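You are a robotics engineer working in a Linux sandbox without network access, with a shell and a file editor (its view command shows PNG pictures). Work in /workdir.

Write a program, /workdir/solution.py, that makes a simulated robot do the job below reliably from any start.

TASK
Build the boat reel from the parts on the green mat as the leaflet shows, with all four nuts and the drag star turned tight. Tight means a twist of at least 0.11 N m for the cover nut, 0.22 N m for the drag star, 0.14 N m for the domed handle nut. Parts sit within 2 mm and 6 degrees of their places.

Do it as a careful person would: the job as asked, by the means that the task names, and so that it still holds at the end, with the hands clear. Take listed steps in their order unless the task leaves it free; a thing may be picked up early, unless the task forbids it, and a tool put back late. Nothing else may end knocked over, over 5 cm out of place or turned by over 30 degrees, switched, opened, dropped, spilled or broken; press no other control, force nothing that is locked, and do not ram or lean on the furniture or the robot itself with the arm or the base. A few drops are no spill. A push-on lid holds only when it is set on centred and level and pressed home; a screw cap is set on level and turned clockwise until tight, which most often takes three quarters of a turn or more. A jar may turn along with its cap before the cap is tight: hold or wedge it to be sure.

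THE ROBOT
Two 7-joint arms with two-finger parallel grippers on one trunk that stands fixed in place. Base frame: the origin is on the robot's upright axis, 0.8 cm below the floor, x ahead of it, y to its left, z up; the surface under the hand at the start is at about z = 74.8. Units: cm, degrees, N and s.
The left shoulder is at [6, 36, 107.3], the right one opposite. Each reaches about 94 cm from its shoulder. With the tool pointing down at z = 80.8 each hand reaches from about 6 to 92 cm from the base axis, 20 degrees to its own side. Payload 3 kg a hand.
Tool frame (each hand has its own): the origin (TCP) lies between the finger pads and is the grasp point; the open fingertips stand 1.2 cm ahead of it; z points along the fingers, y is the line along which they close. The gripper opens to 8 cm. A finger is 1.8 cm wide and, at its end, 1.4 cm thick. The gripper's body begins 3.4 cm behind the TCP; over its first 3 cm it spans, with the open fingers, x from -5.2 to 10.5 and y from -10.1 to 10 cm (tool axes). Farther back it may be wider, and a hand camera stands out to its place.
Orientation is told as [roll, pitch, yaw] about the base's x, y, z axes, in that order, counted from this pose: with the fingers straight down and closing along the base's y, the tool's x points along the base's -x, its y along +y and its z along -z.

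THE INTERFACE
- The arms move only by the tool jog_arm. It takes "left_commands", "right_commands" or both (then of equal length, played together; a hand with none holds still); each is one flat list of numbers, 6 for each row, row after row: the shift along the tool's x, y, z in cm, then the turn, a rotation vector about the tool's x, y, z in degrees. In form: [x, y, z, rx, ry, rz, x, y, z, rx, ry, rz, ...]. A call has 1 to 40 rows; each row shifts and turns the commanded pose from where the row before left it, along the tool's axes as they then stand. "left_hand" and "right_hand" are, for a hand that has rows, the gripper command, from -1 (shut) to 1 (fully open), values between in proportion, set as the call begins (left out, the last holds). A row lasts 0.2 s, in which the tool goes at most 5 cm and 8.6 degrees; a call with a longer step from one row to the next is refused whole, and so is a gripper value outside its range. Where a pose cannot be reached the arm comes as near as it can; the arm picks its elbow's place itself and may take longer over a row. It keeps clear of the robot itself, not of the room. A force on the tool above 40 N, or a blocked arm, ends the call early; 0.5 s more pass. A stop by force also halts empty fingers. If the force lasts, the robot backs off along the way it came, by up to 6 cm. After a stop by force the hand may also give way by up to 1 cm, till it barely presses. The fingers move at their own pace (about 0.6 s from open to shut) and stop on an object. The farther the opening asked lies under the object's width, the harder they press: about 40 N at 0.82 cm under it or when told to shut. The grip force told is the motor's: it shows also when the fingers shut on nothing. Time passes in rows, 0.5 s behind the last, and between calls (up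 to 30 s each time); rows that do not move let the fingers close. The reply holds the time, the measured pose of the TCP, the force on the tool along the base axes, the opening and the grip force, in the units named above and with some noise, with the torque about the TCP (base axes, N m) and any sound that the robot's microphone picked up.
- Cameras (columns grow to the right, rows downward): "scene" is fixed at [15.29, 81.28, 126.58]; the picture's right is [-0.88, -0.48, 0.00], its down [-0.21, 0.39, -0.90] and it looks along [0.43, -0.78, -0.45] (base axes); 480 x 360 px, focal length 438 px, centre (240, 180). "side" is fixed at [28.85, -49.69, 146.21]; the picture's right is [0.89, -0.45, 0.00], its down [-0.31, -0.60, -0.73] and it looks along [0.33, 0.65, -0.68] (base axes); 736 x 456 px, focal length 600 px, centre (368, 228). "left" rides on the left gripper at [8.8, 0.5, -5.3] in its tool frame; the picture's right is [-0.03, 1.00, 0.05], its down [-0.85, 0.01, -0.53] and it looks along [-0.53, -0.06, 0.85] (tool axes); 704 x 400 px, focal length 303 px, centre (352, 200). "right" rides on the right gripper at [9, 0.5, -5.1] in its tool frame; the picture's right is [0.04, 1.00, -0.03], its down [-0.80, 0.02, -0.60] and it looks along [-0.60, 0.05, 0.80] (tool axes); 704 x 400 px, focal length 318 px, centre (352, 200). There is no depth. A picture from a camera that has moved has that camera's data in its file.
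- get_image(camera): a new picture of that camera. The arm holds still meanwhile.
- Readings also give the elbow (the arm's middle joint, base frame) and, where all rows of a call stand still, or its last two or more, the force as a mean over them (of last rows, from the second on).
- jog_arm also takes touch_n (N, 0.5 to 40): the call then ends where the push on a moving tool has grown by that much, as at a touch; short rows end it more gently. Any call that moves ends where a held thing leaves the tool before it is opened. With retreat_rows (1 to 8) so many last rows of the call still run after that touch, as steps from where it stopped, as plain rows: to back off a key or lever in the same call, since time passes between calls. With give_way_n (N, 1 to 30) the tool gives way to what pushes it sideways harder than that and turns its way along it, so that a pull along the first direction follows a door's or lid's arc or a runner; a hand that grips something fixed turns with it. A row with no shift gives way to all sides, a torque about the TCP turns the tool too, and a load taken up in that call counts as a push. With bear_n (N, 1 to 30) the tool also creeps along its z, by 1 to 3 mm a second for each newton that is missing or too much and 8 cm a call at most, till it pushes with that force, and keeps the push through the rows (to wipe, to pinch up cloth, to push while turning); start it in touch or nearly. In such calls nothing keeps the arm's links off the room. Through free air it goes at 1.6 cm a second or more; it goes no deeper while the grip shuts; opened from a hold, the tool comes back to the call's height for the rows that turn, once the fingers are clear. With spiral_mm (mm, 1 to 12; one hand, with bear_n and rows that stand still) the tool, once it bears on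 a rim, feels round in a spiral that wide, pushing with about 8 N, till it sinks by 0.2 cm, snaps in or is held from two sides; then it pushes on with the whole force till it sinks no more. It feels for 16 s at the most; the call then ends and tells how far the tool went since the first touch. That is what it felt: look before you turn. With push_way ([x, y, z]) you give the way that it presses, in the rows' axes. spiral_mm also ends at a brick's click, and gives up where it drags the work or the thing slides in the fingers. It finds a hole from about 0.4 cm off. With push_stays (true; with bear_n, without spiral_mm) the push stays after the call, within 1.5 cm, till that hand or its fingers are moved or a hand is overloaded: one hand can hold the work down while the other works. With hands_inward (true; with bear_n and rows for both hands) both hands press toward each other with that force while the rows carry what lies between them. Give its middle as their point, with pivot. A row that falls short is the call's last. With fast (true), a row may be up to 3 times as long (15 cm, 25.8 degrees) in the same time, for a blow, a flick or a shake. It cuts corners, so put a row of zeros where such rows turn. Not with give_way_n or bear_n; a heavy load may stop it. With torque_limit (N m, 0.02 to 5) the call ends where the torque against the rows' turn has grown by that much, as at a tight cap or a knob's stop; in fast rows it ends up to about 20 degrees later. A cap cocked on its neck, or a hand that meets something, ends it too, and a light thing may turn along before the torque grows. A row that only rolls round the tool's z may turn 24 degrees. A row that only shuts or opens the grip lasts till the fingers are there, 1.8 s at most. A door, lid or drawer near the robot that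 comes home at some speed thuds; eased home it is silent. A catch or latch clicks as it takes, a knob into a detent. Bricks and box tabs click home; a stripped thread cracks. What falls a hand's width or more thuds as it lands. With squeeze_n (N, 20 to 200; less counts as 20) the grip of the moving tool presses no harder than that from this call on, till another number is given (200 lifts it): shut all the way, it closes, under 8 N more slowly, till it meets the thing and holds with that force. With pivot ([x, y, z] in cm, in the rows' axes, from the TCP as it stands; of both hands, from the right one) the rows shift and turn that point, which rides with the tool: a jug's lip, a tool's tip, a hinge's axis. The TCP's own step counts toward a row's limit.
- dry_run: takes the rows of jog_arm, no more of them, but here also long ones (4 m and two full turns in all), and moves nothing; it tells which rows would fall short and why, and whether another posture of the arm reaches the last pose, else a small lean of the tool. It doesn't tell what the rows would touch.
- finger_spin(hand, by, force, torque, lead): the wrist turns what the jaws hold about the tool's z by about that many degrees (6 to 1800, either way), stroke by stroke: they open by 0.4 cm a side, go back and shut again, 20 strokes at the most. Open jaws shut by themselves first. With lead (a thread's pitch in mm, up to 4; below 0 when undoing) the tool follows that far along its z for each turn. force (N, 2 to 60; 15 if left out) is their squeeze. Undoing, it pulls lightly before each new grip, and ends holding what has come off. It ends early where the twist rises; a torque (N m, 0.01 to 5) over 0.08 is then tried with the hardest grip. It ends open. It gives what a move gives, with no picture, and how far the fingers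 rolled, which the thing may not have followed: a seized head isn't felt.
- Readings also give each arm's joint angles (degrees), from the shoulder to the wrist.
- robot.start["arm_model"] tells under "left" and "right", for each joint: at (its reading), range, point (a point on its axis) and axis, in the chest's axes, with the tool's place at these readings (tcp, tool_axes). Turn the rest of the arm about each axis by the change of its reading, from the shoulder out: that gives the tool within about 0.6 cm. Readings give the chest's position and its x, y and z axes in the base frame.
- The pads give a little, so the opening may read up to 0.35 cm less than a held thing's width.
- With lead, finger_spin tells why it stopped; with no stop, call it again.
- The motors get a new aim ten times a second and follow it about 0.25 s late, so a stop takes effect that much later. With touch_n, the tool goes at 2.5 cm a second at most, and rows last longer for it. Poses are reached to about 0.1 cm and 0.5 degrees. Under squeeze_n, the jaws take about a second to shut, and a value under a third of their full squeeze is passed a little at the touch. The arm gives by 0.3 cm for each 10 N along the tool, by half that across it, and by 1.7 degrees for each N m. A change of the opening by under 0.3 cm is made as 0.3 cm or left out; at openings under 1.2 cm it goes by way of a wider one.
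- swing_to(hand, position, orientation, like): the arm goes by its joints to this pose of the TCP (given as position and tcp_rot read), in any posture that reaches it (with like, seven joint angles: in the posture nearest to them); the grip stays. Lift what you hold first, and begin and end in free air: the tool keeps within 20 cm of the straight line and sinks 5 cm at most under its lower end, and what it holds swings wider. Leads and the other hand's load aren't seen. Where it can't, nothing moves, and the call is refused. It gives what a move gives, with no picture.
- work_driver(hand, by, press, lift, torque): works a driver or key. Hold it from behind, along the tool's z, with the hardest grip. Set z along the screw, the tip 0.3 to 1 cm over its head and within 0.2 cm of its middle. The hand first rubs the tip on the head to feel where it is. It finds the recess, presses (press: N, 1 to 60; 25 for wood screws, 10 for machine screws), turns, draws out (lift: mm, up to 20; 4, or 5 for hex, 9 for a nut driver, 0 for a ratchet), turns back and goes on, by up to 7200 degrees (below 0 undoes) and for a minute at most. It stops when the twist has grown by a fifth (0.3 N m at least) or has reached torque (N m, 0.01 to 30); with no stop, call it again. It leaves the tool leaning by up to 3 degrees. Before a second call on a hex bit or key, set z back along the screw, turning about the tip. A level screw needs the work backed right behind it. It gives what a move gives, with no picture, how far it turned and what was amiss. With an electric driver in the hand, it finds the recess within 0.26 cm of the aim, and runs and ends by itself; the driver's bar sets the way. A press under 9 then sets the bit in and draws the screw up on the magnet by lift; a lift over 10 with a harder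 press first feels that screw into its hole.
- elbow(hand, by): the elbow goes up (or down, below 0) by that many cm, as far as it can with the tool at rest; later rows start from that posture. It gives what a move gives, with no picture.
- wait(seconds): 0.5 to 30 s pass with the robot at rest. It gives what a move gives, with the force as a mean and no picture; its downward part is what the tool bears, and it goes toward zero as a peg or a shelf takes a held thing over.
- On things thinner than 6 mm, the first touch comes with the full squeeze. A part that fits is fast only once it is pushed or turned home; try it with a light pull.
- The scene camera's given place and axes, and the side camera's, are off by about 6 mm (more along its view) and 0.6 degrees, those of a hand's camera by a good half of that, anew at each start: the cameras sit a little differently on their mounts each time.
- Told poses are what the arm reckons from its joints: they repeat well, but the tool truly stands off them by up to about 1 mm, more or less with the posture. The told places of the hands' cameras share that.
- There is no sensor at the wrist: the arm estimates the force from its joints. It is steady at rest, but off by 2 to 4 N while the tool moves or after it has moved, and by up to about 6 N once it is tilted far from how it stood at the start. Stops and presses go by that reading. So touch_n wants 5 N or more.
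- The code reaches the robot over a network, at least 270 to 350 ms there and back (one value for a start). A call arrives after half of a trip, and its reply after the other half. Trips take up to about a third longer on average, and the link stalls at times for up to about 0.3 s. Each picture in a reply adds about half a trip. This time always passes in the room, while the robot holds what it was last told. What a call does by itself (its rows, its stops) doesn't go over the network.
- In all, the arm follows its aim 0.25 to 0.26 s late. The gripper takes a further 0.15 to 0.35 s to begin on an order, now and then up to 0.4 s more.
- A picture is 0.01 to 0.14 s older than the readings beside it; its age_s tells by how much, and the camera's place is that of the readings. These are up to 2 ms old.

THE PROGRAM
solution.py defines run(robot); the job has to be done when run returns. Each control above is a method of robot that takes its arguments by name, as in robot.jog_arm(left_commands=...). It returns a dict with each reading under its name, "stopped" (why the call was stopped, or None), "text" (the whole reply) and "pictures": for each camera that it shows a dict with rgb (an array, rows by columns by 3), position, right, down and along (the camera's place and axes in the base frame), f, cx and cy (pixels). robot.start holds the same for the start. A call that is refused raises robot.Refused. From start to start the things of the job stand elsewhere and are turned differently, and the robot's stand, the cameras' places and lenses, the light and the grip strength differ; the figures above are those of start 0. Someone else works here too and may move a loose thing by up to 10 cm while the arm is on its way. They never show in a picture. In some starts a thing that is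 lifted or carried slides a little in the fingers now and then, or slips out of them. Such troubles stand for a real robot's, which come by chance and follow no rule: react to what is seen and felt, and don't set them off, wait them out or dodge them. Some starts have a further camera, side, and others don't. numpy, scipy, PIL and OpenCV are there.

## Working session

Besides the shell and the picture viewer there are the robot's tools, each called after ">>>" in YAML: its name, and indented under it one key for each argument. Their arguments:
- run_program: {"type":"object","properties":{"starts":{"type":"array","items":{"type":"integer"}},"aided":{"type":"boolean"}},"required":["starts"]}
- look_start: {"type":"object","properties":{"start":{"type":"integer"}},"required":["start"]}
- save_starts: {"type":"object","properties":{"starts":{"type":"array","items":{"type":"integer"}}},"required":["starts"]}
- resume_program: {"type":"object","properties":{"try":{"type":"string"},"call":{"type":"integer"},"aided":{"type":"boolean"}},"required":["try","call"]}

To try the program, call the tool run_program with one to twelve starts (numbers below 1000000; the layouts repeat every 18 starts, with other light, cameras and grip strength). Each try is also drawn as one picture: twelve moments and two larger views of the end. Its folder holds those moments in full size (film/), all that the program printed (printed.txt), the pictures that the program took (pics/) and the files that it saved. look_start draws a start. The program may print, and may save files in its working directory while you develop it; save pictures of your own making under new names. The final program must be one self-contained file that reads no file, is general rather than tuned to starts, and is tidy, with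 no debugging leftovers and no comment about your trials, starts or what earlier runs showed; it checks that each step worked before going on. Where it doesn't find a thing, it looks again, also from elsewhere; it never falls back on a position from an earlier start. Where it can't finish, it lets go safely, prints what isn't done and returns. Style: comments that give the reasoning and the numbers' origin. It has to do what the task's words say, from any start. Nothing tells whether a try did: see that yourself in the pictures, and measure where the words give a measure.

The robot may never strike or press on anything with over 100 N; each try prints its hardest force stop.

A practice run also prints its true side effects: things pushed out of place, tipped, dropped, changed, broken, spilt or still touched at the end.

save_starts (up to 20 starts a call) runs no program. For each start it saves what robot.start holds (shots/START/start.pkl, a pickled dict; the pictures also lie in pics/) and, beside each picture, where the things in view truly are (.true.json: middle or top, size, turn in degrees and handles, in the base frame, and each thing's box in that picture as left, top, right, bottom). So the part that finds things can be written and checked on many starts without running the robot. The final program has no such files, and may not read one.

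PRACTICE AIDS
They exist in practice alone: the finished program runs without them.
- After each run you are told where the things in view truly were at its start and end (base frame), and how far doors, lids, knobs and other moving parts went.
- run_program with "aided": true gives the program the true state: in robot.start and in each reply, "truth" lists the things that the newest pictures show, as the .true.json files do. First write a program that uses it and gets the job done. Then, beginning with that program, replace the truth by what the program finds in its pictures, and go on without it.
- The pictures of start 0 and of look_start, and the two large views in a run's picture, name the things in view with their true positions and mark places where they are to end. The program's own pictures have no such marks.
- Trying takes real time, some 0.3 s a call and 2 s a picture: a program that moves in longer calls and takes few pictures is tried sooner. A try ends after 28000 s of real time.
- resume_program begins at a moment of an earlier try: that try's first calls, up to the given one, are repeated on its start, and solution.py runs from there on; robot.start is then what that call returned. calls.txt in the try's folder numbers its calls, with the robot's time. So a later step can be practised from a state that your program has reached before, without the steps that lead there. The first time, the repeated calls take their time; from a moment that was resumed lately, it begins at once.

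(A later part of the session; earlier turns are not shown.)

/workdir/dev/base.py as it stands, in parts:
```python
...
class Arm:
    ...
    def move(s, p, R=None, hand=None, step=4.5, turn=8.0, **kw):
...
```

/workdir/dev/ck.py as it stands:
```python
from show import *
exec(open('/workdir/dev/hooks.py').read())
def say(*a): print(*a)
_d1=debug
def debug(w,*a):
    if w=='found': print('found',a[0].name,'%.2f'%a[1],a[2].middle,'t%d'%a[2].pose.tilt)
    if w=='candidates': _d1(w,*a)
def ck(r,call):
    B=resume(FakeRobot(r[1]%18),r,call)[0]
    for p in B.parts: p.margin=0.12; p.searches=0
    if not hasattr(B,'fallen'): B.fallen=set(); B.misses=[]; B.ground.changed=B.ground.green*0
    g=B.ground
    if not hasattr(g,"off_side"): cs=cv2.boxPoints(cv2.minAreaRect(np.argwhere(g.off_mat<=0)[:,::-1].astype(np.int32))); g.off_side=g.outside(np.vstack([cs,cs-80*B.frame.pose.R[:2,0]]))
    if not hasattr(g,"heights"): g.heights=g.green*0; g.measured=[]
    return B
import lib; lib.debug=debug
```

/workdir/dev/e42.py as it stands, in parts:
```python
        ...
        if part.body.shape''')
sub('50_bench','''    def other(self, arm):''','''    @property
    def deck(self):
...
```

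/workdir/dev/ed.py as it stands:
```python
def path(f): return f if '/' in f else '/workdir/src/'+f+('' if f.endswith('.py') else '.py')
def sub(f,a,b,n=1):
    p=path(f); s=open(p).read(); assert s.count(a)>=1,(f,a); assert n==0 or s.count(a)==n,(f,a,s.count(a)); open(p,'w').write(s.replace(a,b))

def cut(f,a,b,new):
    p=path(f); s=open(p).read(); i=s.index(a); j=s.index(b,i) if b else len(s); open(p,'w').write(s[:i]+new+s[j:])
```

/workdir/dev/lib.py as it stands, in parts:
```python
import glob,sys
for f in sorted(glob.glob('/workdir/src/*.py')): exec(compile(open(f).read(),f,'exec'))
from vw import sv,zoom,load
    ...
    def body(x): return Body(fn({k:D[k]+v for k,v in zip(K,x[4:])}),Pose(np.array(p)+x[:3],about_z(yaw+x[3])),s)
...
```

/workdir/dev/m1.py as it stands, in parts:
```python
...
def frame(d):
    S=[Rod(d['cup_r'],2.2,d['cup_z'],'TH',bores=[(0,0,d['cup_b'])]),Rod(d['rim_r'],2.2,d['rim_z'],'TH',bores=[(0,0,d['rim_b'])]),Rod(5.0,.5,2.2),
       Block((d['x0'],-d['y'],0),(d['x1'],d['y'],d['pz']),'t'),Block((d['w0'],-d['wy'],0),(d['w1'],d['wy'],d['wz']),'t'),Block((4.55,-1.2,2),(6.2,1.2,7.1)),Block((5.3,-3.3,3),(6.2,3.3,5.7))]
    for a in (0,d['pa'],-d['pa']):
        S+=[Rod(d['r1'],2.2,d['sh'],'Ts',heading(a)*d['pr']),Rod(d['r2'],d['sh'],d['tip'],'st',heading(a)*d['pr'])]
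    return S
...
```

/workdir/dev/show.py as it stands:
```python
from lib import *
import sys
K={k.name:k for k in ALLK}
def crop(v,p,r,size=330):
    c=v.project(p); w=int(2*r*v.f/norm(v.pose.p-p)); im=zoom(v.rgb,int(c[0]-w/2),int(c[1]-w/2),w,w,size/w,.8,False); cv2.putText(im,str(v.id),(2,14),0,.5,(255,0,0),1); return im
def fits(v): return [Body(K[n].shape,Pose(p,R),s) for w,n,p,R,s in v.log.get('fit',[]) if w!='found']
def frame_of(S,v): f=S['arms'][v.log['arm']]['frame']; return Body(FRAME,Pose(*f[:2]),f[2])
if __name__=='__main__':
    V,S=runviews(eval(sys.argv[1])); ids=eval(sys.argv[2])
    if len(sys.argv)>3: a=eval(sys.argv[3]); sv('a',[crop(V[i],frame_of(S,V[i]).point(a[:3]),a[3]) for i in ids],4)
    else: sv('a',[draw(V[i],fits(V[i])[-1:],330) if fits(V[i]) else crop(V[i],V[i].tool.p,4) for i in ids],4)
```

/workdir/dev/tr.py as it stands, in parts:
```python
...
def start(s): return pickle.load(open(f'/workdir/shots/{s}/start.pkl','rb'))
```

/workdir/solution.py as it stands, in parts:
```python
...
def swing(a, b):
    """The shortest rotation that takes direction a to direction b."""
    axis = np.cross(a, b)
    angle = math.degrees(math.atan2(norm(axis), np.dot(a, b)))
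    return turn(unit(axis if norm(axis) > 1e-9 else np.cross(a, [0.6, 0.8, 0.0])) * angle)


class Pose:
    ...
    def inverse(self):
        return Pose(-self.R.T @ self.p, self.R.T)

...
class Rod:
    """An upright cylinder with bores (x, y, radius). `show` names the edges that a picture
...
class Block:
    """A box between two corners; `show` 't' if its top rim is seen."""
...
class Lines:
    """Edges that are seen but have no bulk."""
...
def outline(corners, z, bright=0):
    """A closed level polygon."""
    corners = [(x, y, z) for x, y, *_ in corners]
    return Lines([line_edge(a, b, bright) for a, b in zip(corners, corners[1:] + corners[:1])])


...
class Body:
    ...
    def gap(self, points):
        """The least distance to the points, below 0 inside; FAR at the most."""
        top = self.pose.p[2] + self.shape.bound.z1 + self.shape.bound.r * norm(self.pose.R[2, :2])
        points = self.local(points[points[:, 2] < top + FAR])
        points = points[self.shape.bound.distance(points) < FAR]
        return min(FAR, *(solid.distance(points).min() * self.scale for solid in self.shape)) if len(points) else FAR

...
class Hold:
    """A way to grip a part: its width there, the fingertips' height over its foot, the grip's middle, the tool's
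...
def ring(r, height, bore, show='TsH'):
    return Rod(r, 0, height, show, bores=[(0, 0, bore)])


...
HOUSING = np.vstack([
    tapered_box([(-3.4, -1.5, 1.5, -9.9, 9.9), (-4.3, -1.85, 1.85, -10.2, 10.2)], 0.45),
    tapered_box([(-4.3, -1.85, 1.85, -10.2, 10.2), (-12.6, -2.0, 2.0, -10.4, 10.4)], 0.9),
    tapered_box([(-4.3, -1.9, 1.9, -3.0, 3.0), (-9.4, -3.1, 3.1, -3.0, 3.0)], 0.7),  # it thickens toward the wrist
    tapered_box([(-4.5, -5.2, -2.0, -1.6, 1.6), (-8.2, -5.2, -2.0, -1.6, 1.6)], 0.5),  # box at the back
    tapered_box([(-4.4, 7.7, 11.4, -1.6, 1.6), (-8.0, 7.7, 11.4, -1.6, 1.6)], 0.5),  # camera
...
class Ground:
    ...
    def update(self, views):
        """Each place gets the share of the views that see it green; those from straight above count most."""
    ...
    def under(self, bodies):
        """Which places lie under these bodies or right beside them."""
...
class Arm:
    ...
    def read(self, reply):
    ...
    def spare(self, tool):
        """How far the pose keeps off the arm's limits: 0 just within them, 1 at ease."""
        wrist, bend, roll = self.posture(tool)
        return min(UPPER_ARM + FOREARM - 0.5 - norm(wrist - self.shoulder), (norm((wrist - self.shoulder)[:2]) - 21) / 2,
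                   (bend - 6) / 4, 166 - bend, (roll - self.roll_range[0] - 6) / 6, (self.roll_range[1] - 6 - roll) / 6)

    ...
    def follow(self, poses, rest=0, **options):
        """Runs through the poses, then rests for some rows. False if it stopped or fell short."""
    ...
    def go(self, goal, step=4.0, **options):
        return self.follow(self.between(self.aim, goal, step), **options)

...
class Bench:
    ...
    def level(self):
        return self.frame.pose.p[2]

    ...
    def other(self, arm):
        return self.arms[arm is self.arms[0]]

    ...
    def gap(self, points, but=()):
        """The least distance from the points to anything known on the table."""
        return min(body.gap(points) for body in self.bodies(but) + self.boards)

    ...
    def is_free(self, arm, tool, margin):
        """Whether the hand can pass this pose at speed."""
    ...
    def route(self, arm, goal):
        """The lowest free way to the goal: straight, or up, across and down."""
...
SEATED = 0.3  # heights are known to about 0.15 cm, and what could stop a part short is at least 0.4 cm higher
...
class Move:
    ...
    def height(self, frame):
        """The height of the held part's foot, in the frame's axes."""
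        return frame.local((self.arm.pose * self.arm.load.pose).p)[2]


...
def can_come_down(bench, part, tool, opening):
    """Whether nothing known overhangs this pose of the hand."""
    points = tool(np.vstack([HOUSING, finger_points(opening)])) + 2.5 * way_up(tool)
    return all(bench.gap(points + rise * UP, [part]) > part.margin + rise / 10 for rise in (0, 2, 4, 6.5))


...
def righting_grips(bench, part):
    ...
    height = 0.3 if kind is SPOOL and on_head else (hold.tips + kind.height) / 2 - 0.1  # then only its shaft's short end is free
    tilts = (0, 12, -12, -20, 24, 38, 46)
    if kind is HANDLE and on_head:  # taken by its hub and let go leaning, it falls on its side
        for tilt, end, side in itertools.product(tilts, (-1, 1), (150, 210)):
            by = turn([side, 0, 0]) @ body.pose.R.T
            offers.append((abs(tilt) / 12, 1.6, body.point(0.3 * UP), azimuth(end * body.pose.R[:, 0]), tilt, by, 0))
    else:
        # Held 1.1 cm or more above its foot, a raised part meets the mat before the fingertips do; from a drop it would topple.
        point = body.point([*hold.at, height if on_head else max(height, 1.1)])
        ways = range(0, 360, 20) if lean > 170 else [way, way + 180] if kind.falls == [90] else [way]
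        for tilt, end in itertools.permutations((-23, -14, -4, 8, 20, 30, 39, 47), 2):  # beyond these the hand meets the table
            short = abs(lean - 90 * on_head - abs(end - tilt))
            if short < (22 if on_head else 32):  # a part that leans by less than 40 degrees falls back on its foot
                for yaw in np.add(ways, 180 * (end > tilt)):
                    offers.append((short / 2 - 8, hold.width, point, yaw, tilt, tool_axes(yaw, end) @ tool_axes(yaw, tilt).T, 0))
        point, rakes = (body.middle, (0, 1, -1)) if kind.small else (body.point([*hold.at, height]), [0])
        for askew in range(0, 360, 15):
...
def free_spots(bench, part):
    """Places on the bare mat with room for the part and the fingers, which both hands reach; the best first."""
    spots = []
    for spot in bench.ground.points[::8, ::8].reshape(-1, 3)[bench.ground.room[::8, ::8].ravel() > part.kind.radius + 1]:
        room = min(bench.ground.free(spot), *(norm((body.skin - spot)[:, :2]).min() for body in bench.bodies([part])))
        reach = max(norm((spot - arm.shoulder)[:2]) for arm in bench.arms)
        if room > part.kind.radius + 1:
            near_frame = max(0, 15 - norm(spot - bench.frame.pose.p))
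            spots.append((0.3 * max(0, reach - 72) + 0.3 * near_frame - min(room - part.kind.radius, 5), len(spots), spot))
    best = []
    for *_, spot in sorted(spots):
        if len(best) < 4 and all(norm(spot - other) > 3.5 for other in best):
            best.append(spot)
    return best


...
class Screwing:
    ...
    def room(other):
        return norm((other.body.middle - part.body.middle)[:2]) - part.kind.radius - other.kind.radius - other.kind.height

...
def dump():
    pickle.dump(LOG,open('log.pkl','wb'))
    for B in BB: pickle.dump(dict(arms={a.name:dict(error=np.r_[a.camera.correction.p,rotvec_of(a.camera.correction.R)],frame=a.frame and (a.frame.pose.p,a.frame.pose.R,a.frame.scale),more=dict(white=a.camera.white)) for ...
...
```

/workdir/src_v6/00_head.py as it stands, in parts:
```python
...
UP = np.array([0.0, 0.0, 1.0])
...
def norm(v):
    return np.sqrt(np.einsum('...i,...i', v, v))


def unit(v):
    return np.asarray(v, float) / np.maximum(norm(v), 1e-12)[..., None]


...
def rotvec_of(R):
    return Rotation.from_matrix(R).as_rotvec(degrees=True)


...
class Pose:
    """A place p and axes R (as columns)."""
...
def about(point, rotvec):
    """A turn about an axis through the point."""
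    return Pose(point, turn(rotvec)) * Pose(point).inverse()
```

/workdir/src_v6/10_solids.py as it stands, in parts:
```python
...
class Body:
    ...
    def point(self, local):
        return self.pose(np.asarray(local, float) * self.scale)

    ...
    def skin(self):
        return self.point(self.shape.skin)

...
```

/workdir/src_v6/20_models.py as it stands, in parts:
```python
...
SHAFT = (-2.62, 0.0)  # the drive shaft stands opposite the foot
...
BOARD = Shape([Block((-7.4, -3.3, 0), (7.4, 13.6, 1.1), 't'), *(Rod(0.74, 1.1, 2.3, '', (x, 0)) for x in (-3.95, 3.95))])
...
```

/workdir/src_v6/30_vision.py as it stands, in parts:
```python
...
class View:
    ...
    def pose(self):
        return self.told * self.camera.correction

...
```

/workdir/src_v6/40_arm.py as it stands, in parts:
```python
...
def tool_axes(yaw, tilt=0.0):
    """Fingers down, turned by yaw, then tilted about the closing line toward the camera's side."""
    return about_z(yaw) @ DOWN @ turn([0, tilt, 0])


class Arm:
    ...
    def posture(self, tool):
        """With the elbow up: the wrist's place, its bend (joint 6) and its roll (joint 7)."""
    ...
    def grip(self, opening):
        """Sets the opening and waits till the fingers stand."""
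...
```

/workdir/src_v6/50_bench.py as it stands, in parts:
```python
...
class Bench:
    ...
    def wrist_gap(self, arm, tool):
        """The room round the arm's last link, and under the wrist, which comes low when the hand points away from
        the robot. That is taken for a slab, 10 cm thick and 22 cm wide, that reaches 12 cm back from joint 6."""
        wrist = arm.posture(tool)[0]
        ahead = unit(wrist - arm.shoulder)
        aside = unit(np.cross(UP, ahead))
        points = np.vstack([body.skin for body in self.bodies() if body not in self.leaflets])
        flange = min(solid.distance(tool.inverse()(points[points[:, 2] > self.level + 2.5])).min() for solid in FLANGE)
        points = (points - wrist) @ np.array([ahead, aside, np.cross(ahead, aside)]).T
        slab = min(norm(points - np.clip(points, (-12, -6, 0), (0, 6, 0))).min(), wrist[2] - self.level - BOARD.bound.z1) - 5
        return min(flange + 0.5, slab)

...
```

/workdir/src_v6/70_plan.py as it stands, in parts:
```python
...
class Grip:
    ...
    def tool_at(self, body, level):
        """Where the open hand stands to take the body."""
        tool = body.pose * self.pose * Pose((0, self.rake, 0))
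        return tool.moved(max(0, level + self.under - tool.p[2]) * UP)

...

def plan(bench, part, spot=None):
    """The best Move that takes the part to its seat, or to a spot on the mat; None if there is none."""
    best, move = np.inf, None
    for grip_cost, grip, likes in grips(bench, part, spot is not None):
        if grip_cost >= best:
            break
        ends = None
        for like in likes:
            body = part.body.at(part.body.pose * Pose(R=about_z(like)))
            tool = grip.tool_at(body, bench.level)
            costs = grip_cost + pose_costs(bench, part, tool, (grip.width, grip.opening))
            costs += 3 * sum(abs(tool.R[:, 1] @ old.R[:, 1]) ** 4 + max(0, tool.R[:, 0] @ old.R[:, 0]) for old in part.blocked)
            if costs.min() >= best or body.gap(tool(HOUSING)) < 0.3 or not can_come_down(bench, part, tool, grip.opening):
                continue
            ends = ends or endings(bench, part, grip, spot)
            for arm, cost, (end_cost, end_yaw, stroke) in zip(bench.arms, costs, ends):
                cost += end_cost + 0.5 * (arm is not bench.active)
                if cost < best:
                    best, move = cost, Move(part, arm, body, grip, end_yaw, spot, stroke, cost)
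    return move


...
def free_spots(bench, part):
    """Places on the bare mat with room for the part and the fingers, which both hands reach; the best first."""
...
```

View /workdir/runs/051_start167/film.png

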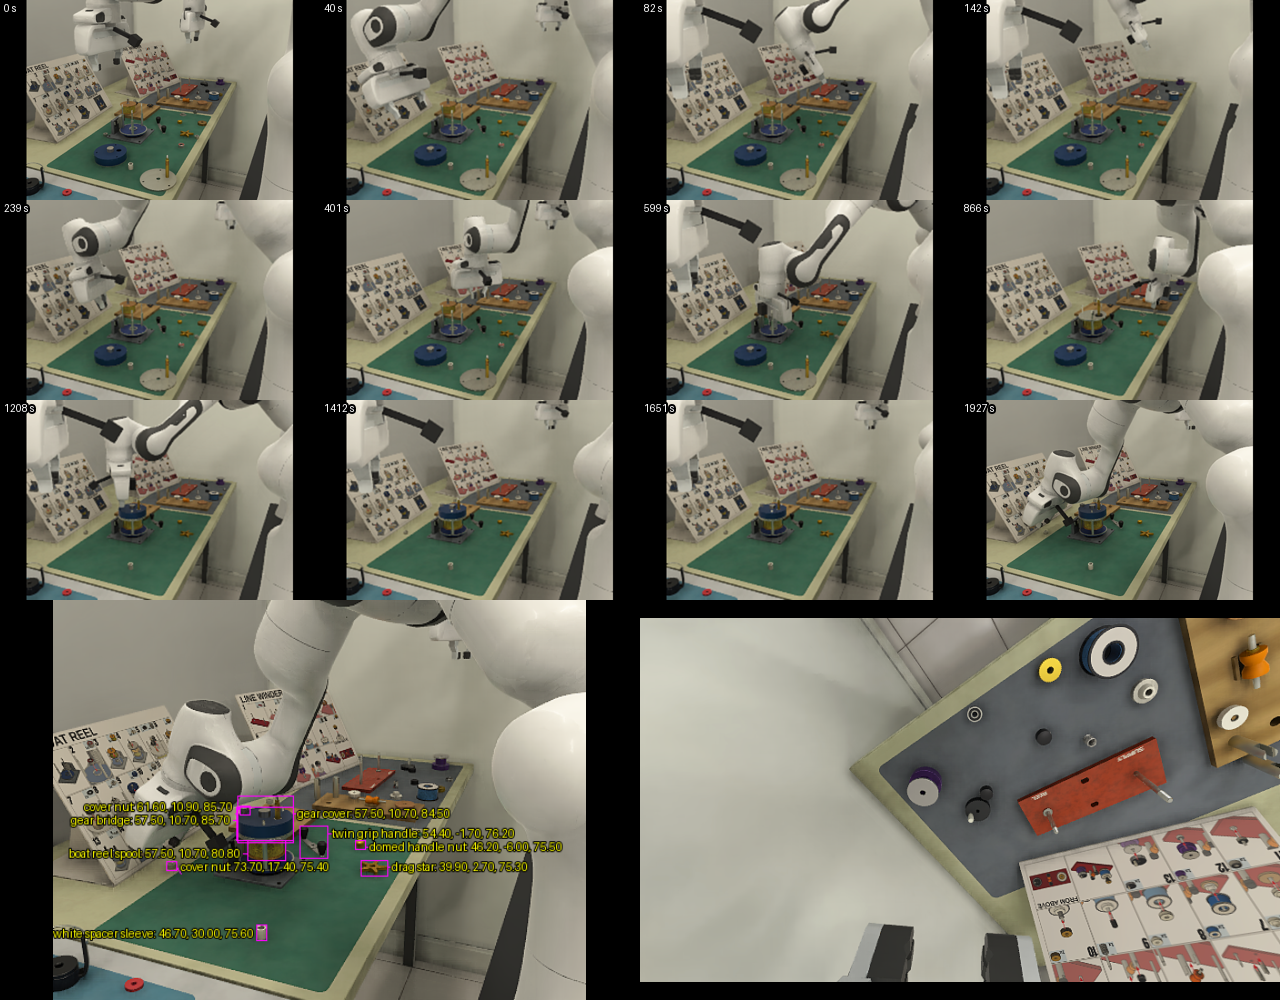

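```bash
cd /workdir/dev; cp ../src/*.py ../src_v6/; sync; grep -h "leant on" ../runs/0[2-5]*/dbg.txt | wc -l; grep -l "leant on" ../runs/*/dbg.txt; cat > t.py <<'E'
from ck import *
B=ck((51,167),604); arm=B.arms[0]
print(arm.joints,arm.elbow,arm.pose.p)
m=B.robot.start['arm_model']['left']
def chain(q):
    P=Pose(B.robot.start['chest position']); out=[]
    for at,pt,ax,a in zip(m['at'],m['point'],m['axis'],q):
        P=P*about(np.array(pt),np.array(ax)*(a-at)); out.append((P(pt),P.R@np.array(ax)))
    return out,P(m['tcp'])
o,t=chain(arm.joints); print(t,[x for x in o[3:]],sep='\n'); print('model wrist',arm.posture(arm.pose))
tip=B.frame.point([*SHAFT,15]); print('tip',tip)
for z in 79.3,77,76:
    tool=Pose([73.94,17.33,z],tool_axes(0,-23)); w=arm.posture(tool)[0]
    ahead=unit(w-arm.shoulder); aside=unit(np.cross(UP,ahead))
    print(z,B.wrist_gap(arm,tool),w,(tip-w)@np.array([ahead,aside,np.cross(ahead,aside)]).T)
p=B.parts[10]; print(p.body.pose.p,p.margin,[ (q.kind.name,q.done,q.body and q.body.skin[:,2].max().round(1)) for q in B.parts[:4]])
E
python3 t.py
```

```text
32
../runs/026_start44/dbg.txt
../runs/030_start16/dbg.txt
../runs/030_start18/dbg.txt
../runs/030_start2/dbg.txt
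../runs/030_start47/dbg.txt
../runs/051_start167/dbg.txt
[ 32.3  41.6 -16.3 106.4  13.   10.9  10.1] [ 30.    23.58 125.71] [74.28 17.22 83.15]
[74.26 17.24 83.13]
[(array([ 29.98,  23.58, 125.68]), array([0.34, 0.92, 0.19])), (array([57.97, 18.9 , 98.54]), array([-0.57,  0.04,  0.82])), (array([57.97, 18.9 , 98.54]), array([0.16, 0.99, 0.06])), (array([70.23, 17.32, 92.27]), array([-0.4 ,  0.01,  0.91]))]
model wrist (array([59.52, 22.73, 99.21]), np.float64(12.242984233682835), np.float64(37.8148850847295))
tip [55.05 10.47 89.34]
79.3 3.7083868971427965 [59.76 23.13 95.77] [ -0.29 -13.41  -6.63]
77 2.8097053016174645 [60.04 23.46 93.59] [ -0.85 -13.78  -4.59]
76 2.4189741731282 [60.17 23.6  92.64] [ -1.16 -13.95  -3.72]
[73.68 17.5  75.99] 0.12 [('bearing', True, np.float64(78.1)), ('spool', True, np.float64(84.2)), ('bridge', True, np.float64(89.3)), ('ratchet wheel', True, np.float64(83.0))]
```

```bash
cd /workdir/dev; cat > t.py <<'E'
from ed import *
sub('50_bench',"""        wrist = arm.posture(tool)[0]
        ahead""","""        wrist, bend, _ = arm.posture(tool)
        half = 6 + 4.5 * (bend < 25)  # a nearly straight wrist swings that far aside with a small shift of the elbow
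        ahead""")
sub('50_bench',"""        slab = min(norm(points - np.clip(points, (-12, -6, 0), (0, 6, 0))).min(), wrist[2] - self.level - BOARD.bound.z1) - 5
        return min(flange + 0.5, slab)""","""        slab = norm(points - np.clip(points, (-12, -half, 0), (0, half, 0))).min()
        return min(flange + 0.5, slab - 5, wrist[2] - self.level - BOARD.bound.z1 - 5)""")
sub('70_plan',"""            costs += 3 * sum(abs(tool.R[:, 1] @ old.R[:, 1]) ** 4 + max(0, tool.R[:, 0] @ old.R[:, 0]) for old in part.blocked)
""","""            costs += repetition(tool, part.blocked)
""")
sub('70_plan',"def plan(bench, part, spot=None):",'''def repetition(tool, blocked):
    """A cost for coming the way that was blocked before. One stop may have been noise; two are not."""
    alike = sum(abs(tool.R[:, 1] @ old.R[:, 1]) ** 4 + max(0, tool.R[:, 0] @ old.R[:, 0]) for old in blocked)
    return 3 * alike + 40 * (sum(norm(rotvec_of(tool.R @ old.R.T)) < 12 for old in blocked) > 1)


def plan(bench, part, spot=None):''')
E
python3 t.py; cat > t.py <<'E'
from ck import *
B=ck((51,167),604); p=B.parts[10]; p.blocked=[]
for spot in free_spots(B,p)[:1]:
    m=plan(B,p,spot); print(m and (m.arm.name,m.cost,m.grip.tilt,m.grip.rake)); t=m.grip.tool_at(m.body,B.level); print(m.arm.posture(t),B.wrist_gap(m.arm,t))
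E
timeout 100 python3 t.py; cd ..; which black autopep8 pyflakes yapf ruff; grep -v "#DBG" src/*.py -n | awk -F: '{l=length($0)-length($1)-length($2)-2} l>120 {print}' | sed 's/^src.//'
```

```text
('left', np.float64(24.562058056709997), 0, np.float64(0.0))
(array([65.19, 19.82, 96.89]), np.float64(41.13637583410823), np.float64(11.846979326075598)) 5.276627717541217
20_models.py:16:BOARD = Shape([Block((-7.4, -3.3, 0), (7.4, 13.6, 1.1), 't'), *(Rod(0.74, 1.1, 2.3, '', (x, 0)) for x in (-3.95, 3.95))])
20_models.py:97:    arms = [Rod(w, 0.3, 1.0, '', heading(72 * k) * r) for k in range(5) for r, w in ((1.3, 0.38), (1.9, 0.3), (2.4, 0.24))]
20_models.py:103:    shape = [Block((-1.04, -0.8, 0), (1.04, 0.8, 0.6), 't'), outline(slot, 0.6, -1), Block((-5, -0.5, 0), (5, 0.5, 0.3))]
20_models.py:113:    knobs = [[(end * 4.59 + x, 0, z) for x, z in ((-0.6, 1.2), (-0.99, 2.62), (-0.7, 3), (0.7, 3), (0.99, 2.62), (0.6, 1.2))]
20_models.py:116:    return [outline(bar + [(-x, -y) for x, y in bar], 0), Lines([line_edge(a, b) for k in knobs for a, b in zip(k, k[1:])])]
20_models.py:122:SPOOL = Kind('spool', [Rod(0.47, 0, 1.0), Rod(3.57, 1.02, 1.08, 't'), Rod(3.18, 1.1, 4.7, 's'), Rod(3.57, 4.7, 4.76, 't'),
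20_models.py:131:               Hold(2.75, 0.3, sink=0.6), period=30, falls=[180], underside=[ring(1.28, 0.4, 0.5, 'u'), ratchet_teeth(0)])
37_finding.py:34:        inside = cv2.fillConvexPoly(np.zeros(self.green.shape, np.uint8), cv2.convexHull(np.rint(corners).astype(np.int32)), 1)
37_finding.py:35:        return ((ndimage.distance_transform_edt(1 - inside) - ndimage.distance_transform_edt(inside)) * self.CELL).astype(np.float32)
37_finding.py:109:        covered = (1 - self.green) * np.maximum((self.off_mat < 0) & ~self.under(boards), self.changed) * ~self.under(known)
37_finding.py:189:    return list(itertools.islice((view for view in views if len(view.visible(points, others)) > 0.7 * len(points)), most))
37_finding.py:196:    boards = [refine(Body(BOARD, Pose(origin, about_z(azimuth(way))), frame.scale), views, [frame], spin=3, reaches=(5, 3, 2))
37_finding.py:280:        for score, mark in plan.circles(frame.pose.p[2] + (foot + kind.mark[2]) * scale, np.array(kind.radii) * scale, 0.2):
40_arm.py:63:        return min(UPPER_ARM + FOREARM - 0.5 - norm(wrist - self.shoulder), (norm((wrist - self.shoulder)[:2]) - 21) / 2,
40_arm.py:139:        self.follow([middle] * 3 + [middle.moved(radius * heading(way)) for way in range(0, 361, 30)] + [middle], bear_n=force)
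40_arm.py:143:        """Lets the wrist turn what the fingers hold; True if that twist stopped it. It tells so only if given a lead."""
50_bench.py:58:        points = tool(np.vstack([HOUSING[::3], finger_points(arm.opening)[::4], *([arm.load.skin] if arm.load else [])]))
50_bench.py:65:                if part.body is None and part.kind in self.fallen and not part.kind.small:  # it may jut out from the reel
50_bench.py:78:        for rise, share in itertools.product(np.arange(0, goal.p[2] - start.p[2] - 2) if arm.load else (), (1, 0.6, 0.4, 0.2)):
50_bench.py:89:            middle = Pose([*(arm.shoulder + 55 * way)[:2], self.level + height], tool_axes(azimuth(way) + arm.side * roll))
50_bench.py:155:            if all(arm.spare(pose) > 1 and self.is_free(arm, pose, 2.0) for pose in poses) and self.route(arm, poses[0]):
60_parts.py:66:    return body if 10 < body.pose.tilt < 170 else body.at(Pose(body.pose.p, swing(axis, np.sign(axis[2]) * UP) @ body.pose.R))
60_parts.py:84:            and all(body.gap(point[None]) > 0.05 and norm((body.middle - point)[:2]) > 0.7 for body in bench.bodies([part])))
60_parts.py:109:            best = [(score - 0.02 * np.clip(bench.ground.beyond(body.middle), 0, 9), part, body) for kind, part in missing().items()
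70_plan.py:15:        self.under = TIP * math.cos(math.radians(tilt)) + 0.9 * abs(math.sin(math.radians(tilt)))  # fingertips' lowest edge
70_plan.py:42:        self.pose = body.pose.inverse() * Pose([*point[:2], max(point[2] + 0.4, floor + 0.1 + self.under)], tool_axes(yaw, tilt))
70_plan.py:104:    tools = [[part.pose_on(bench.frame, yaw, z) * grip.pose for z in (part.seat[2], part.thread.start)] for yaw in ANY_YAW]
70_plan.py:141:    height = 0.3 if kind is SPOOL and on_head else (hold.tips + kind.height) / 2 - 0.1  # then only its shaft's short end is free
70_plan.py:148:        # Held 1.1 cm or more above its foot, a raised part meets the mat before the fingertips do; from a drop it would topple.
70_plan.py:151:        for tilt, end in itertools.permutations((-23, -14, -4, 8, 20, 30, 39, 47), 2):  # beyond these the hand meets the table
70_plan.py:155:                    offers.append((short / 2 - 8, hold.width, point, yaw, tilt, tool_axes(yaw, end) @ tool_axes(yaw, tilt).T, 0))
70_plan.py:209:            if costs.min() >= best or body.gap(tool(HOUSING)) < 0.3 or not can_come_down(bench, part, tool, grip.opening):
70_plan.py:233:    for spot in bench.ground.points[::8, ::8].reshape(-1, 3)[bench.ground.room[::8, ::8].ravel() > part.kind.radius + 1]:
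70_plan.py:238:            spots.append((0.3 * max(0, reach - 72) + 0.3 * near_frame - min(room - part.kind.radius, 5), len(spots), spot))
80_skills.py:78:    spun = [arm.load.pose * about(pivot, [0, 0, angle]) for angle in (range(-10, 11) if kind in (STAR, RATCHET) else [0])]
80_skills.py:79:    slid = scan([held.at(view.tool * pose) for pose in spun], [view], np.outer(np.arange(-0.8, 0.5, 0.02), UP), others)[1]
80_skills.py:103:        options.append((cost + 0.05 * norm(spot - arm.pose.p) + 20 * sum(norm(spot - old.p) < 4 for old in part.blocked), yaw, spot))
80_skills.py:145:        met = all(arm.go(level[arm] * Pose((0, 0, -8)), rest=1) for arm in (giver, taker)) and giver.go(level[giver], 2.0, rest=1)
80_skills.py:210:            if move.height(frame) < goal + SEATED * (2 if part.thread and offset is None else 1) and (offset is None or not tight):
85_screwing.py:20:        return [self.arm.aim, *self.arm.between(self.arm.aim, poses[0]), *poses[1:]]  # the fingers move in the first row
90_run.py:22:        return norm((other.body.middle - part.body.middle)[:2]) - part.kind.radius - other.kind.radius - other.kind.height
90_run.py:32:    for _ in range(7):  # it may have to be freed and moved first, goes from its head by way of its side, and may topple again
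which: no black in (/usr/local/sbin:/usr/local/bin:/usr/sbin:/usr/bin:/sbin:/bin)
which: no autopep8 in (/usr/local/sbin:/usr/local/bin:/usr/sbin:/usr/bin:/sbin:/bin)
which: no pyflakes in (/usr/local/sbin:/usr/local/bin:/usr/sbin:/usr/bin:/sbin:/bin)
which: no yapf in (/usr/local/sbin:/usr/local/bin:/usr/sbin:/usr/bin:/sbin:/bin)
which: no ruff in (/usr/local/sbin:/usr/local/bin:/usr/sbin:/usr/bin:/sbin:/bin)
```

```bash
cd /workdir/dev; cat > t.py <<'E'
import ast,glob
from ed import *
def tree(): return ast.dump(ast.parse(''.join(open(f).read() for f in sorted(glob.glob('/workdir/src/*.py')))))
sub('40_arm','True if that twist stopped it. It tells','True if that twist stopped it.\n        It tells')
before=tree()
def brk(f,start,at):
    """break the line that holds `start` before `at`, aligned with the open bracket"""
    L=open(path(f)).read().split('\n'); (i,)=[i for i,l in enumerate(L) if start in l and len(l)>120]; l=L[i]; j=l.index(at); st=[]
    for k,c in enumerate(l[:j]):
        if c in '([': st.append(k)
        if c in ')]' and st: st.pop()
    L[i]=l[:j].rstrip()+'\n'+' '*(st[-1]+1)+l[j:]; open(path(f),'w').write('\n'.join(L))
for a in [('20_models','BOARD = ','*(Rod'),('20_models','arms = [Rod','for k in'),('20_models','shape = [Block','Block((-5,'),
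 ('20_models','knobs = [[','for x, z'),('20_models','return [outline(bar','Lines(['),('20_models',"SPOOL = ","Rod(3.57, 4.7"),('20_models','Hold(2.75','underside='),
 ('37_finding','inside = cv2','cv2.convexHull'),('37_finding','return ((ndimage','* self.CELL'),('37_finding','return list(itertools','if len(view'),('37_finding','boards = [refine','spin=3'),
 ('37_finding','for score, mark in plan','np.array(kind.radii)'),('40_arm','return min(UPPER','(norm((wrist'),('40_arm','self.follow([middle]','bear_n'),
 ('50_bench','points = tool(np.vstack([HOUSING[::3]','*([arm'),('50_bench','for rise, share','(1, 0.6'),('50_bench','middle = Pose([*(arm','tool_axes('),
 ('60_parts','and all(body.gap','for body in'),('60_parts','best = [(score','for kind, part'),('70_plan','self.pose = body.pose.inverse()','tool_axes(yaw'),('70_plan','tools = [[','for yaw in'),
 ('70_plan','offers.append((short','tool_axes(yaw, end)'),('70_plan','spots.append((0.3','len(spots)'),('80_skills','spun = [arm','for angle'),('80_skills','slid = scan','np.outer'),
 ('80_skills','options.append((cost','+ 20 *')]:
    if a[1]=='Hold(2.75': sub('20_models',"falls=[180], underside=[ring(1.28","falls=[180],\n               underside=[ring(1.28")
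    else: brk(*a)
sub('37_finding',"covered = (1 - self.green) * np.maximum((self.off_mat < 0) & ~self.under(boards), self.changed) * ~self.under(known)","covered = ((1 - self.green) * np.maximum((self.off_mat < 0) & ~self.under(boards), self.changed)\n                   * ~self.under(known))")
sub('50_bench',"if all(arm.spare(pose) > 1 and self.is_free(arm, pose, 2.0) for pose in poses) and self.route(arm, poses[0]):","if (all(arm.spare(pose) > 1 and self.is_free(arm, pose, 2.0) for pose in poses)\n                    and self.route(arm, poses[0])):")
sub('60_parts',"return body if 10 < body.pose.tilt < 170 else body.at(Pose(body.pose.p, swing(axis, np.sign(axis[2]) * UP) @ body.pose.R))","return (body if 10 < body.pose.tilt < 170\n            else body.at(Pose(body.pose.p, swing(axis, np.sign(axis[2]) * UP) @ body.pose.R)))")
sub('70_plan',"if costs.min() >= best or body.gap(tool(HOUSING)) < 0.3 or not can_come_down(bench, part, tool, grip.opening):","if (costs.min() >= best or body.gap(tool(HOUSING)) < 0.3\n                    or not can_come_down(bench, part, tool, grip.opening)):")
sub('80_skills',"met = all(arm.go(level[arm] * Pose((0, 0, -8)), rest=1) for arm in (giver, taker)) and giver.go(level[giver], 2.0, rest=1)","met = (all(arm.go(level[arm] * Pose((0, 0, -8)), rest=1) for arm in (giver, taker))\n               and giver.go(level[giver], 2.0, rest=1))")
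sub('80_skills',"if move.height(frame) < goal + SEATED * (2 if part.thread and offset is None else 1) and (offset is None or not tight):","if (move.height(frame) < goal + SEATED * (2 if part.thread and offset is None else 1)\n                    and (offset is None or not tight)):")
sub('90_run',"return norm((other.body.middle - part.body.middle)[:2]) - part.kind.radius - other.kind.radius - other.kind.height","return (norm((other.body.middle - part.body.middle)[:2])\n                - part.kind.radius - other.kind.radius - other.kind.height)")
for f in glob.glob('/workdir/src/*.py'):
    L=open(f).read().split('\n')
    for i,l in enumerate(L):
        if len(l)>120 and '  # ' in l and '#DBG' not in l:
            c,m=l.split('  # '); L[i]=' '*(len(l)-len(l.lstrip()))+'# '+m[0].upper()+m[1:]+'.\n'+c
    open(f,'w').write('\n'.join(L))
assert tree()==before
sub('70_plan',"""    spots = []
    for spot in bench.ground.points[::8, ::8].reshape(-1, 3)[bench.ground.room[::8, ::8].ravel() > part.kind.radius + 1]:""","""    spots = []
    for spot in bench.ground.points[::8, ::8][bench.ground.room[::8, ::8] > part.kind.radius + 1]:""")
E
python3 t.py && cat > final.sh <<'E'
#!/bin/bash
cd /workdir; cat src/*.py | grep -v '#DBG$' > solution.py; python3 -m py_compile solution.py; wc solution.py; awk 'length>120' solution.py; grep -n "debug\|traceback\|open(\|DBG" solution.py; cp solution.py solution_clean.py; cp src/*.py src_v6/; sync; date
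E
chmod +x final.sh; ./final.sh; cd ..; python3 - <<'E'
import ast,builtins,collections,solution
t=ast.parse(open('solution.py').read()); used=collections.Counter(); stored=set()
for n in ast.walk(t):
    if isinstance(n,ast.Name): (used.update([n.id]) if isinstance(n.ctx,ast.Load) else stored.add(n.id))
    if isinstance(n,ast.Attribute): used[n.attr]+=isinstance(n.ctx,ast.Load)
    if isinstance(n,(ast.FunctionDef,ast.ClassDef)): stored.add(n.name)
    if isinstance(n,ast.arg): stored.add(n.arg)
    if isinstance(n,ast.alias): stored.add(n.asname or n.name)
print('unused',[s for s in stored if not used[s]])
print('undefined',{n.id for n in ast.walk(t) if isinstance(n,ast.Name) and n.id not in stored and not hasattr(builtins,n.id)})
E
```

```text
  2578  16787 130252 solution.py
        # Held 1.1 cm or more above its foot, a raised part meets the mat before the fingertips do; from a drop it would topple..
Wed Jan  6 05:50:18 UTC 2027
unused ['_', '__call__', '__mul__']
undefined {'error'}
```

```bash
cd /workdir/dev; python3 - <<'E'
from ed import *
cut('70_plan',"        # Held 1.1 cm or more","        point = body.point([*hold.at, height if","        # Held 1.1 cm or more above its foot, a raised part meets the mat before the fingertips do;\n        # from a drop it would topple.\n")
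E
./final.sh; grep -nE " +$" ../solution.py | head
```

```text
  2578  16788 130254 solution.py
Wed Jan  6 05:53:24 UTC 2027
```

>>> run_program:
  starts: [171,172,173,174]

```text
start 171: the program ran to its end; ended at 2882 s after 995 calls; force stops 0; side effects: none; picture: runs/052_start171/film.png
truly, at the start (base frame, cm): red sealed bearing middle [53.7, -19.4, 73.6], turned -145.0 degrees; boat reel spool middle [67.7, -29.2, 76.7], turned -95.0 degrees; gear bridge middle [50.0, 17.7, 76.6], turned -178.0 degrees; pinion gear middle [50.7, -8.5, 73.8], turned -89.0 degrees; dark ratchet wheel middle [68.2, -37.8, 75.2], turned -109.0 degrees; brass drive gear middle [46.8, 8.7, 73.6], turned -12.0 degrees; carbon drag disc middle [60.9, -37.2, 75.1], turned 90.0 degrees; pressure plate middle [56.9, -6.7, 74.0], turned 153.0 degrees; gear cover middle [73.8, 5.5, 74.9], turned -104.0 degrees; white spacer sleeve middle [72.1, -11.6, 73.9], turned 173.0 degrees; twin grip handle middle [77.0, -15.2, 74.5], turned -75.0 degrees; cover nut middle [45.7, -23.9, 73.7], turned 177.0 degrees; cover nut middle [42.0, -10.2, 73.7], turned 112.0 degrees; cover nut middle [40.9, -13.3, 73.7], turned -52.0 degrees; drag star middle [47.8, -37.6, 73.6], turned 143.0 degrees; domed handle nut middle [45.8, -19.0, 73.8], turned 26.0 degrees
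truly, at the end (base frame, cm): red sealed bearing middle [62.1, -12.4, 75.8], turned -137.0 degrees; boat reel spool middle [62.1, -12.4, 78.9], turned 10.0 degrees; gear bridge middle [62.2, -12.4, 83.8], turned -98.0 degrees; pinion gear middle [62.1, -12.4, 81.5], turned -70.0 degrees; dark ratchet wheel middle [59.7, -12.0, 80.9], turned -73.0 degrees; brass drive gear middle [59.7, -12.0, 81.6], turned -35.0 degrees; carbon drag disc middle [59.7, -12.0, 82.2], turned 140.0 degrees; pressure plate middle [59.8, -12.1, 82.7], turned -121.0 degrees; gear cover middle [62.1, -12.4, 82.5], turned -98.0 degrees; white spacer sleeve middle [79.7, -20.4, 73.8], turned -35.0 degrees; twin grip handle middle [59.2, 4.6, 74.5], turned 100.0 degrees; cover nut middle [61.0, -8.5, 83.7], turned 164.0 degrees; cover nut middle [66.1, -13.0, 83.7], turned -110.0 degrees; cover nut middle [59.9, -15.8, 83.7], turned -106.0 degrees; drag star middle [47.8, -37.6, 73.6], turned 143.0 degrees; domed handle nut middle [45.8, -19.0, 73.8], turned 26.0 degrees
Stopped: it was not found. Not done: spacer sleeve, drag star, handle, handle nut

start 172: the program ran to its end; ended at 1964 s after 680 calls; force stops 0; side effects: none; picture: runs/052_start172/film.png
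truly, at the start (base frame, cm): red sealed bearing middle [62.7, 22.9, 73.8], turned -54.0 degrees; boat reel spool middle [68.1, -8.9, 77.1], turned -91.0 degrees; gear bridge middle [47.5, 37.3, 76.9], turned 102.0 degrees; pinion gear middle [42.2, 24.0, 74.0], turned -126.0 degrees; dark ratchet wheel middle [69.4, -18.0, 75.5], turned -91.0 degrees; brass drive gear middle [62.4, -0.1, 73.8], turned -101.0 degrees; carbon drag disc middle [61.5, -17.8, 75.4], turned -91.0 degrees; pressure plate middle [41.4, -16.4, 73.7], turned 83.0 degrees; gear cover middle [65.5, 37.1, 75.2], turned 55.0 degrees; white spacer sleeve middle [72.3, 11.1, 74.1], turned 136.0 degrees; twin grip handle middle [55.3, 19.7, 74.8], turned 81.0 degrees; cover nut middle [40.2, -1.1, 73.9], turned -94.0 degrees; cover nut middle [46.5, -9.5, 73.9], turned 142.0 degrees; cover nut middle [52.5, 6.3, 73.9], turned 2.0 degrees; drag star middle [49.2, -1.5, 73.8], turned 75.0 degrees; domed handle nut middle [77.0, -10.4, 74.0], turned -99.0 degrees
truly, at the end (base frame, cm): red sealed bearing middle [60.5, 8.1, 76.1], turned -27.0 degrees; boat reel spool middle [60.5, 8.1, 79.4], turned 145.0 degrees; gear bridge middle [60.4, 8.1, 84.5], turned -93.0 degrees; pinion gear middle [60.5, 8.1, 82.1], turned -156.0 degrees; dark ratchet wheel middle [57.9, 8.2, 81.6], turned 27.0 degrees; brass drive gear middle [57.8, 8.2, 82.3], turned 113.0 degrees; carbon drag disc middle [57.8, 8.2, 82.8], turned 19.0 degrees; pressure plate middle [57.8, 8.2, 83.4], turned -127.0 degrees; gear cover middle [60.5, 8.1, 83.2], turned -93.0 degrees; white spacer sleeve middle [57.9, 8.2, 84.7], turned 46.0 degrees; twin grip handle middle [57.9, 8.2, 88.3], turned 87.0 degrees; cover nut middle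 [58.9, 12.0, 84.5], turned -19.0 degrees; cover nut middle [58.5, 4.4, 84.5], turned -29.0 degrees; cover nut middle [64.7, 7.9, 84.5], turned 19.0 degrees; drag star middle [57.7, 8.4, 86.1], turned 131.0 degrees; domed handle nut middle [57.8, 8.2, 88.1], turned -126.0 degrees
The reel is built.

start 173: the program ran to its end; ended at 1788 s after 621 calls; force stops 0; side effects: none; picture: runs/052_start173/film.png
truly, at the start (base frame, cm): red sealed bearing middle [74.9, 31.1, 75.1], turned 148.0 degrees; boat reel spool middle [76.0, 14.0, 78.3], turned -72.0 degrees; gear bridge middle [46.6, 42.8, 78.1], turned 42.0 degrees; pinion gear middle [62.4, 12.7, 75.4], turned 78.0 degrees; dark ratchet wheel middle [79.9, 6.3, 76.7], turned -72.0 degrees; brass drive gear middle [65.9, 38.5, 75.1], turned 63.0 degrees; carbon drag disc middle [72.8, 3.9, 76.6], turned -72.0 degrees; pressure plate middle [54.4, 2.7, 75.1], turned -178.0 degrees; gear cover middle [66.7, 54.8, 76.4], turned -111.0 degrees; white spacer sleeve middle [46.0, 19.7, 75.5], turned -161.0 degrees; twin grip handle middle [52.1, 21.8, 76.1], turned -99.0 degrees; cover nut middle [58.3, 40.8, 75.2], turned 48.0 degrees; cover nut middle [54.8, -4.9, 75.2], turned -139.0 degrees; cover nut middle [47.2, 14.0, 75.2], turned -112.0 degrees; drag star middle [63.6, 3.3, 75.1], turned -173.0 degrees; domed handle nut middle [52.8, 30.2, 75.4], turned -136.0 degrees
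truly, at the end (base frame, cm): red sealed bearing middle [64.9, 24.4, 77.4], turned -150.0 degrees; boat reel spool middle [64.9, 24.4, 80.5], turned -180.0 degrees; gear bridge middle [64.9, 24.4, 85.3], turned -76.0 degrees; pinion gear middle [64.9, 24.4, 83.0], turned -4.0 degrees; dark ratchet wheel middle [62.5, 23.7, 82.5], turned 140.0 degrees; brass drive gear middle [62.5, 23.7, 83.1], turned 44.0 degrees; carbon drag disc middle [62.5, 23.7, 83.7], turned -140.0 degrees; pressure plate middle [62.5, 23.7, 84.2], turned -106.0 degrees; gear cover middle [64.9, 24.4, 84.1], turned -76.0 degrees; white spacer sleeve middle [62.5, 23.7, 85.4], turned -124.0 degrees; twin grip handle middle [62.5, 23.7, 88.8], turned -76.0 degrees; cover nut middle [68.8, 25.4, 85.3], turned -150.0 degrees; cover nut middle [64.2, 20.5, 85.3], turned 138.0 degrees; cover nut middle [62.4, 27.5, 85.3], turned 22.0 degrees; drag star middle [62.5, 24.0, 86.7], turned 93.0 degrees; domed handle nut middle [62.5, 23.7, 88.7], turned 158.0 degrees
The reel is built.

start 174: the program ran to its end; ended at 2063 s after 707 calls; force stops 0; side effects: none; picture: runs/052_start174/film.png
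truly, at the start (base frame, cm): red sealed bearing middle [76.8, 29.3, 74.5], turned -81.0 degrees; boat reel spool middle [79.1, 15.1, 77.4], turned -150.0 degrees; gear bridge middle [49.8, 31.8, 77.4], turned -26.0 degrees; pinion gear middle [55.0, -10.0, 74.7], turned -99.0 degrees; dark ratchet wheel middle [77.5, -7.5, 76.1], turned -79.0 degrees; brass drive gear middle [43.7, 19.7, 74.5], turned 34.0 degrees; carbon drag disc middle [70.2, -8.9, 76.0], turned -79.0 degrees; pressure plate middle [51.7, -5.7, 74.4], turned 157.0 degrees; gear cover middle [63.9, 38.5, 75.8], turned 168.0 degrees; white spacer sleeve middle [84.6, 3.8, 74.8], turned -12.0 degrees; twin grip handle middle [49.7, 10.5, 75.4], turned 96.0 degrees; cover nut middle [56.3, 2.4, 74.6], turned 66.0 degrees; cover nut middle [52.7, 21.1, 74.6], turned 150.0 degrees; cover nut middle [83.5, -16.6, 74.6], turned -150.0 degrees; drag star middle [57.5, 9.2, 74.5], turned -37.0 degrees; domed handle nut middle [61.2, -2.4, 74.7], turned 96.0 degrees
truly, at the end (base frame, cm): red sealed bearing middle [65.3, 15.0, 76.7], turned -13.0 degrees; boat reel spool middle [65.3, 15.0, 79.8], turned -91.0 degrees; gear bridge middle [65.2, 15.0, 84.6], turned -78.0 degrees; pinion gear middle [65.3, 15.1, 82.3], turned -50.0 degrees; dark ratchet wheel middle [62.9, 14.5, 81.8], turned 72.0 degrees; brass drive gear middle [62.8, 14.6, 82.5], turned 100.0 degrees; carbon drag disc middle [62.9, 14.6, 83.0], turned 41.0 degrees; pressure plate middle [62.8, 14.6, 83.5], turned -43.0 degrees; gear cover middle [65.2, 15.1, 83.4], turned -78.0 degrees; white spacer sleeve middle [62.8, 14.6, 84.7], turned -108.0 degrees; twin grip handle middle [62.8, 14.5, 88.1], turned 102.0 degrees; cover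 nut middle [62.8, 18.2, 84.6], turned 69.0 degrees; cover nut middle [69.2, 15.8, 84.6], turned -139.0 degrees; cover nut middle [64.3, 11.1, 84.6], turned -24.0 degrees; drag star middle [63.1, 14.5, 86.0], turned 1.0 degrees; domed handle nut middle [62.8, 14.5, 88.0], turned -123.0 degrees
The reel is built.
```

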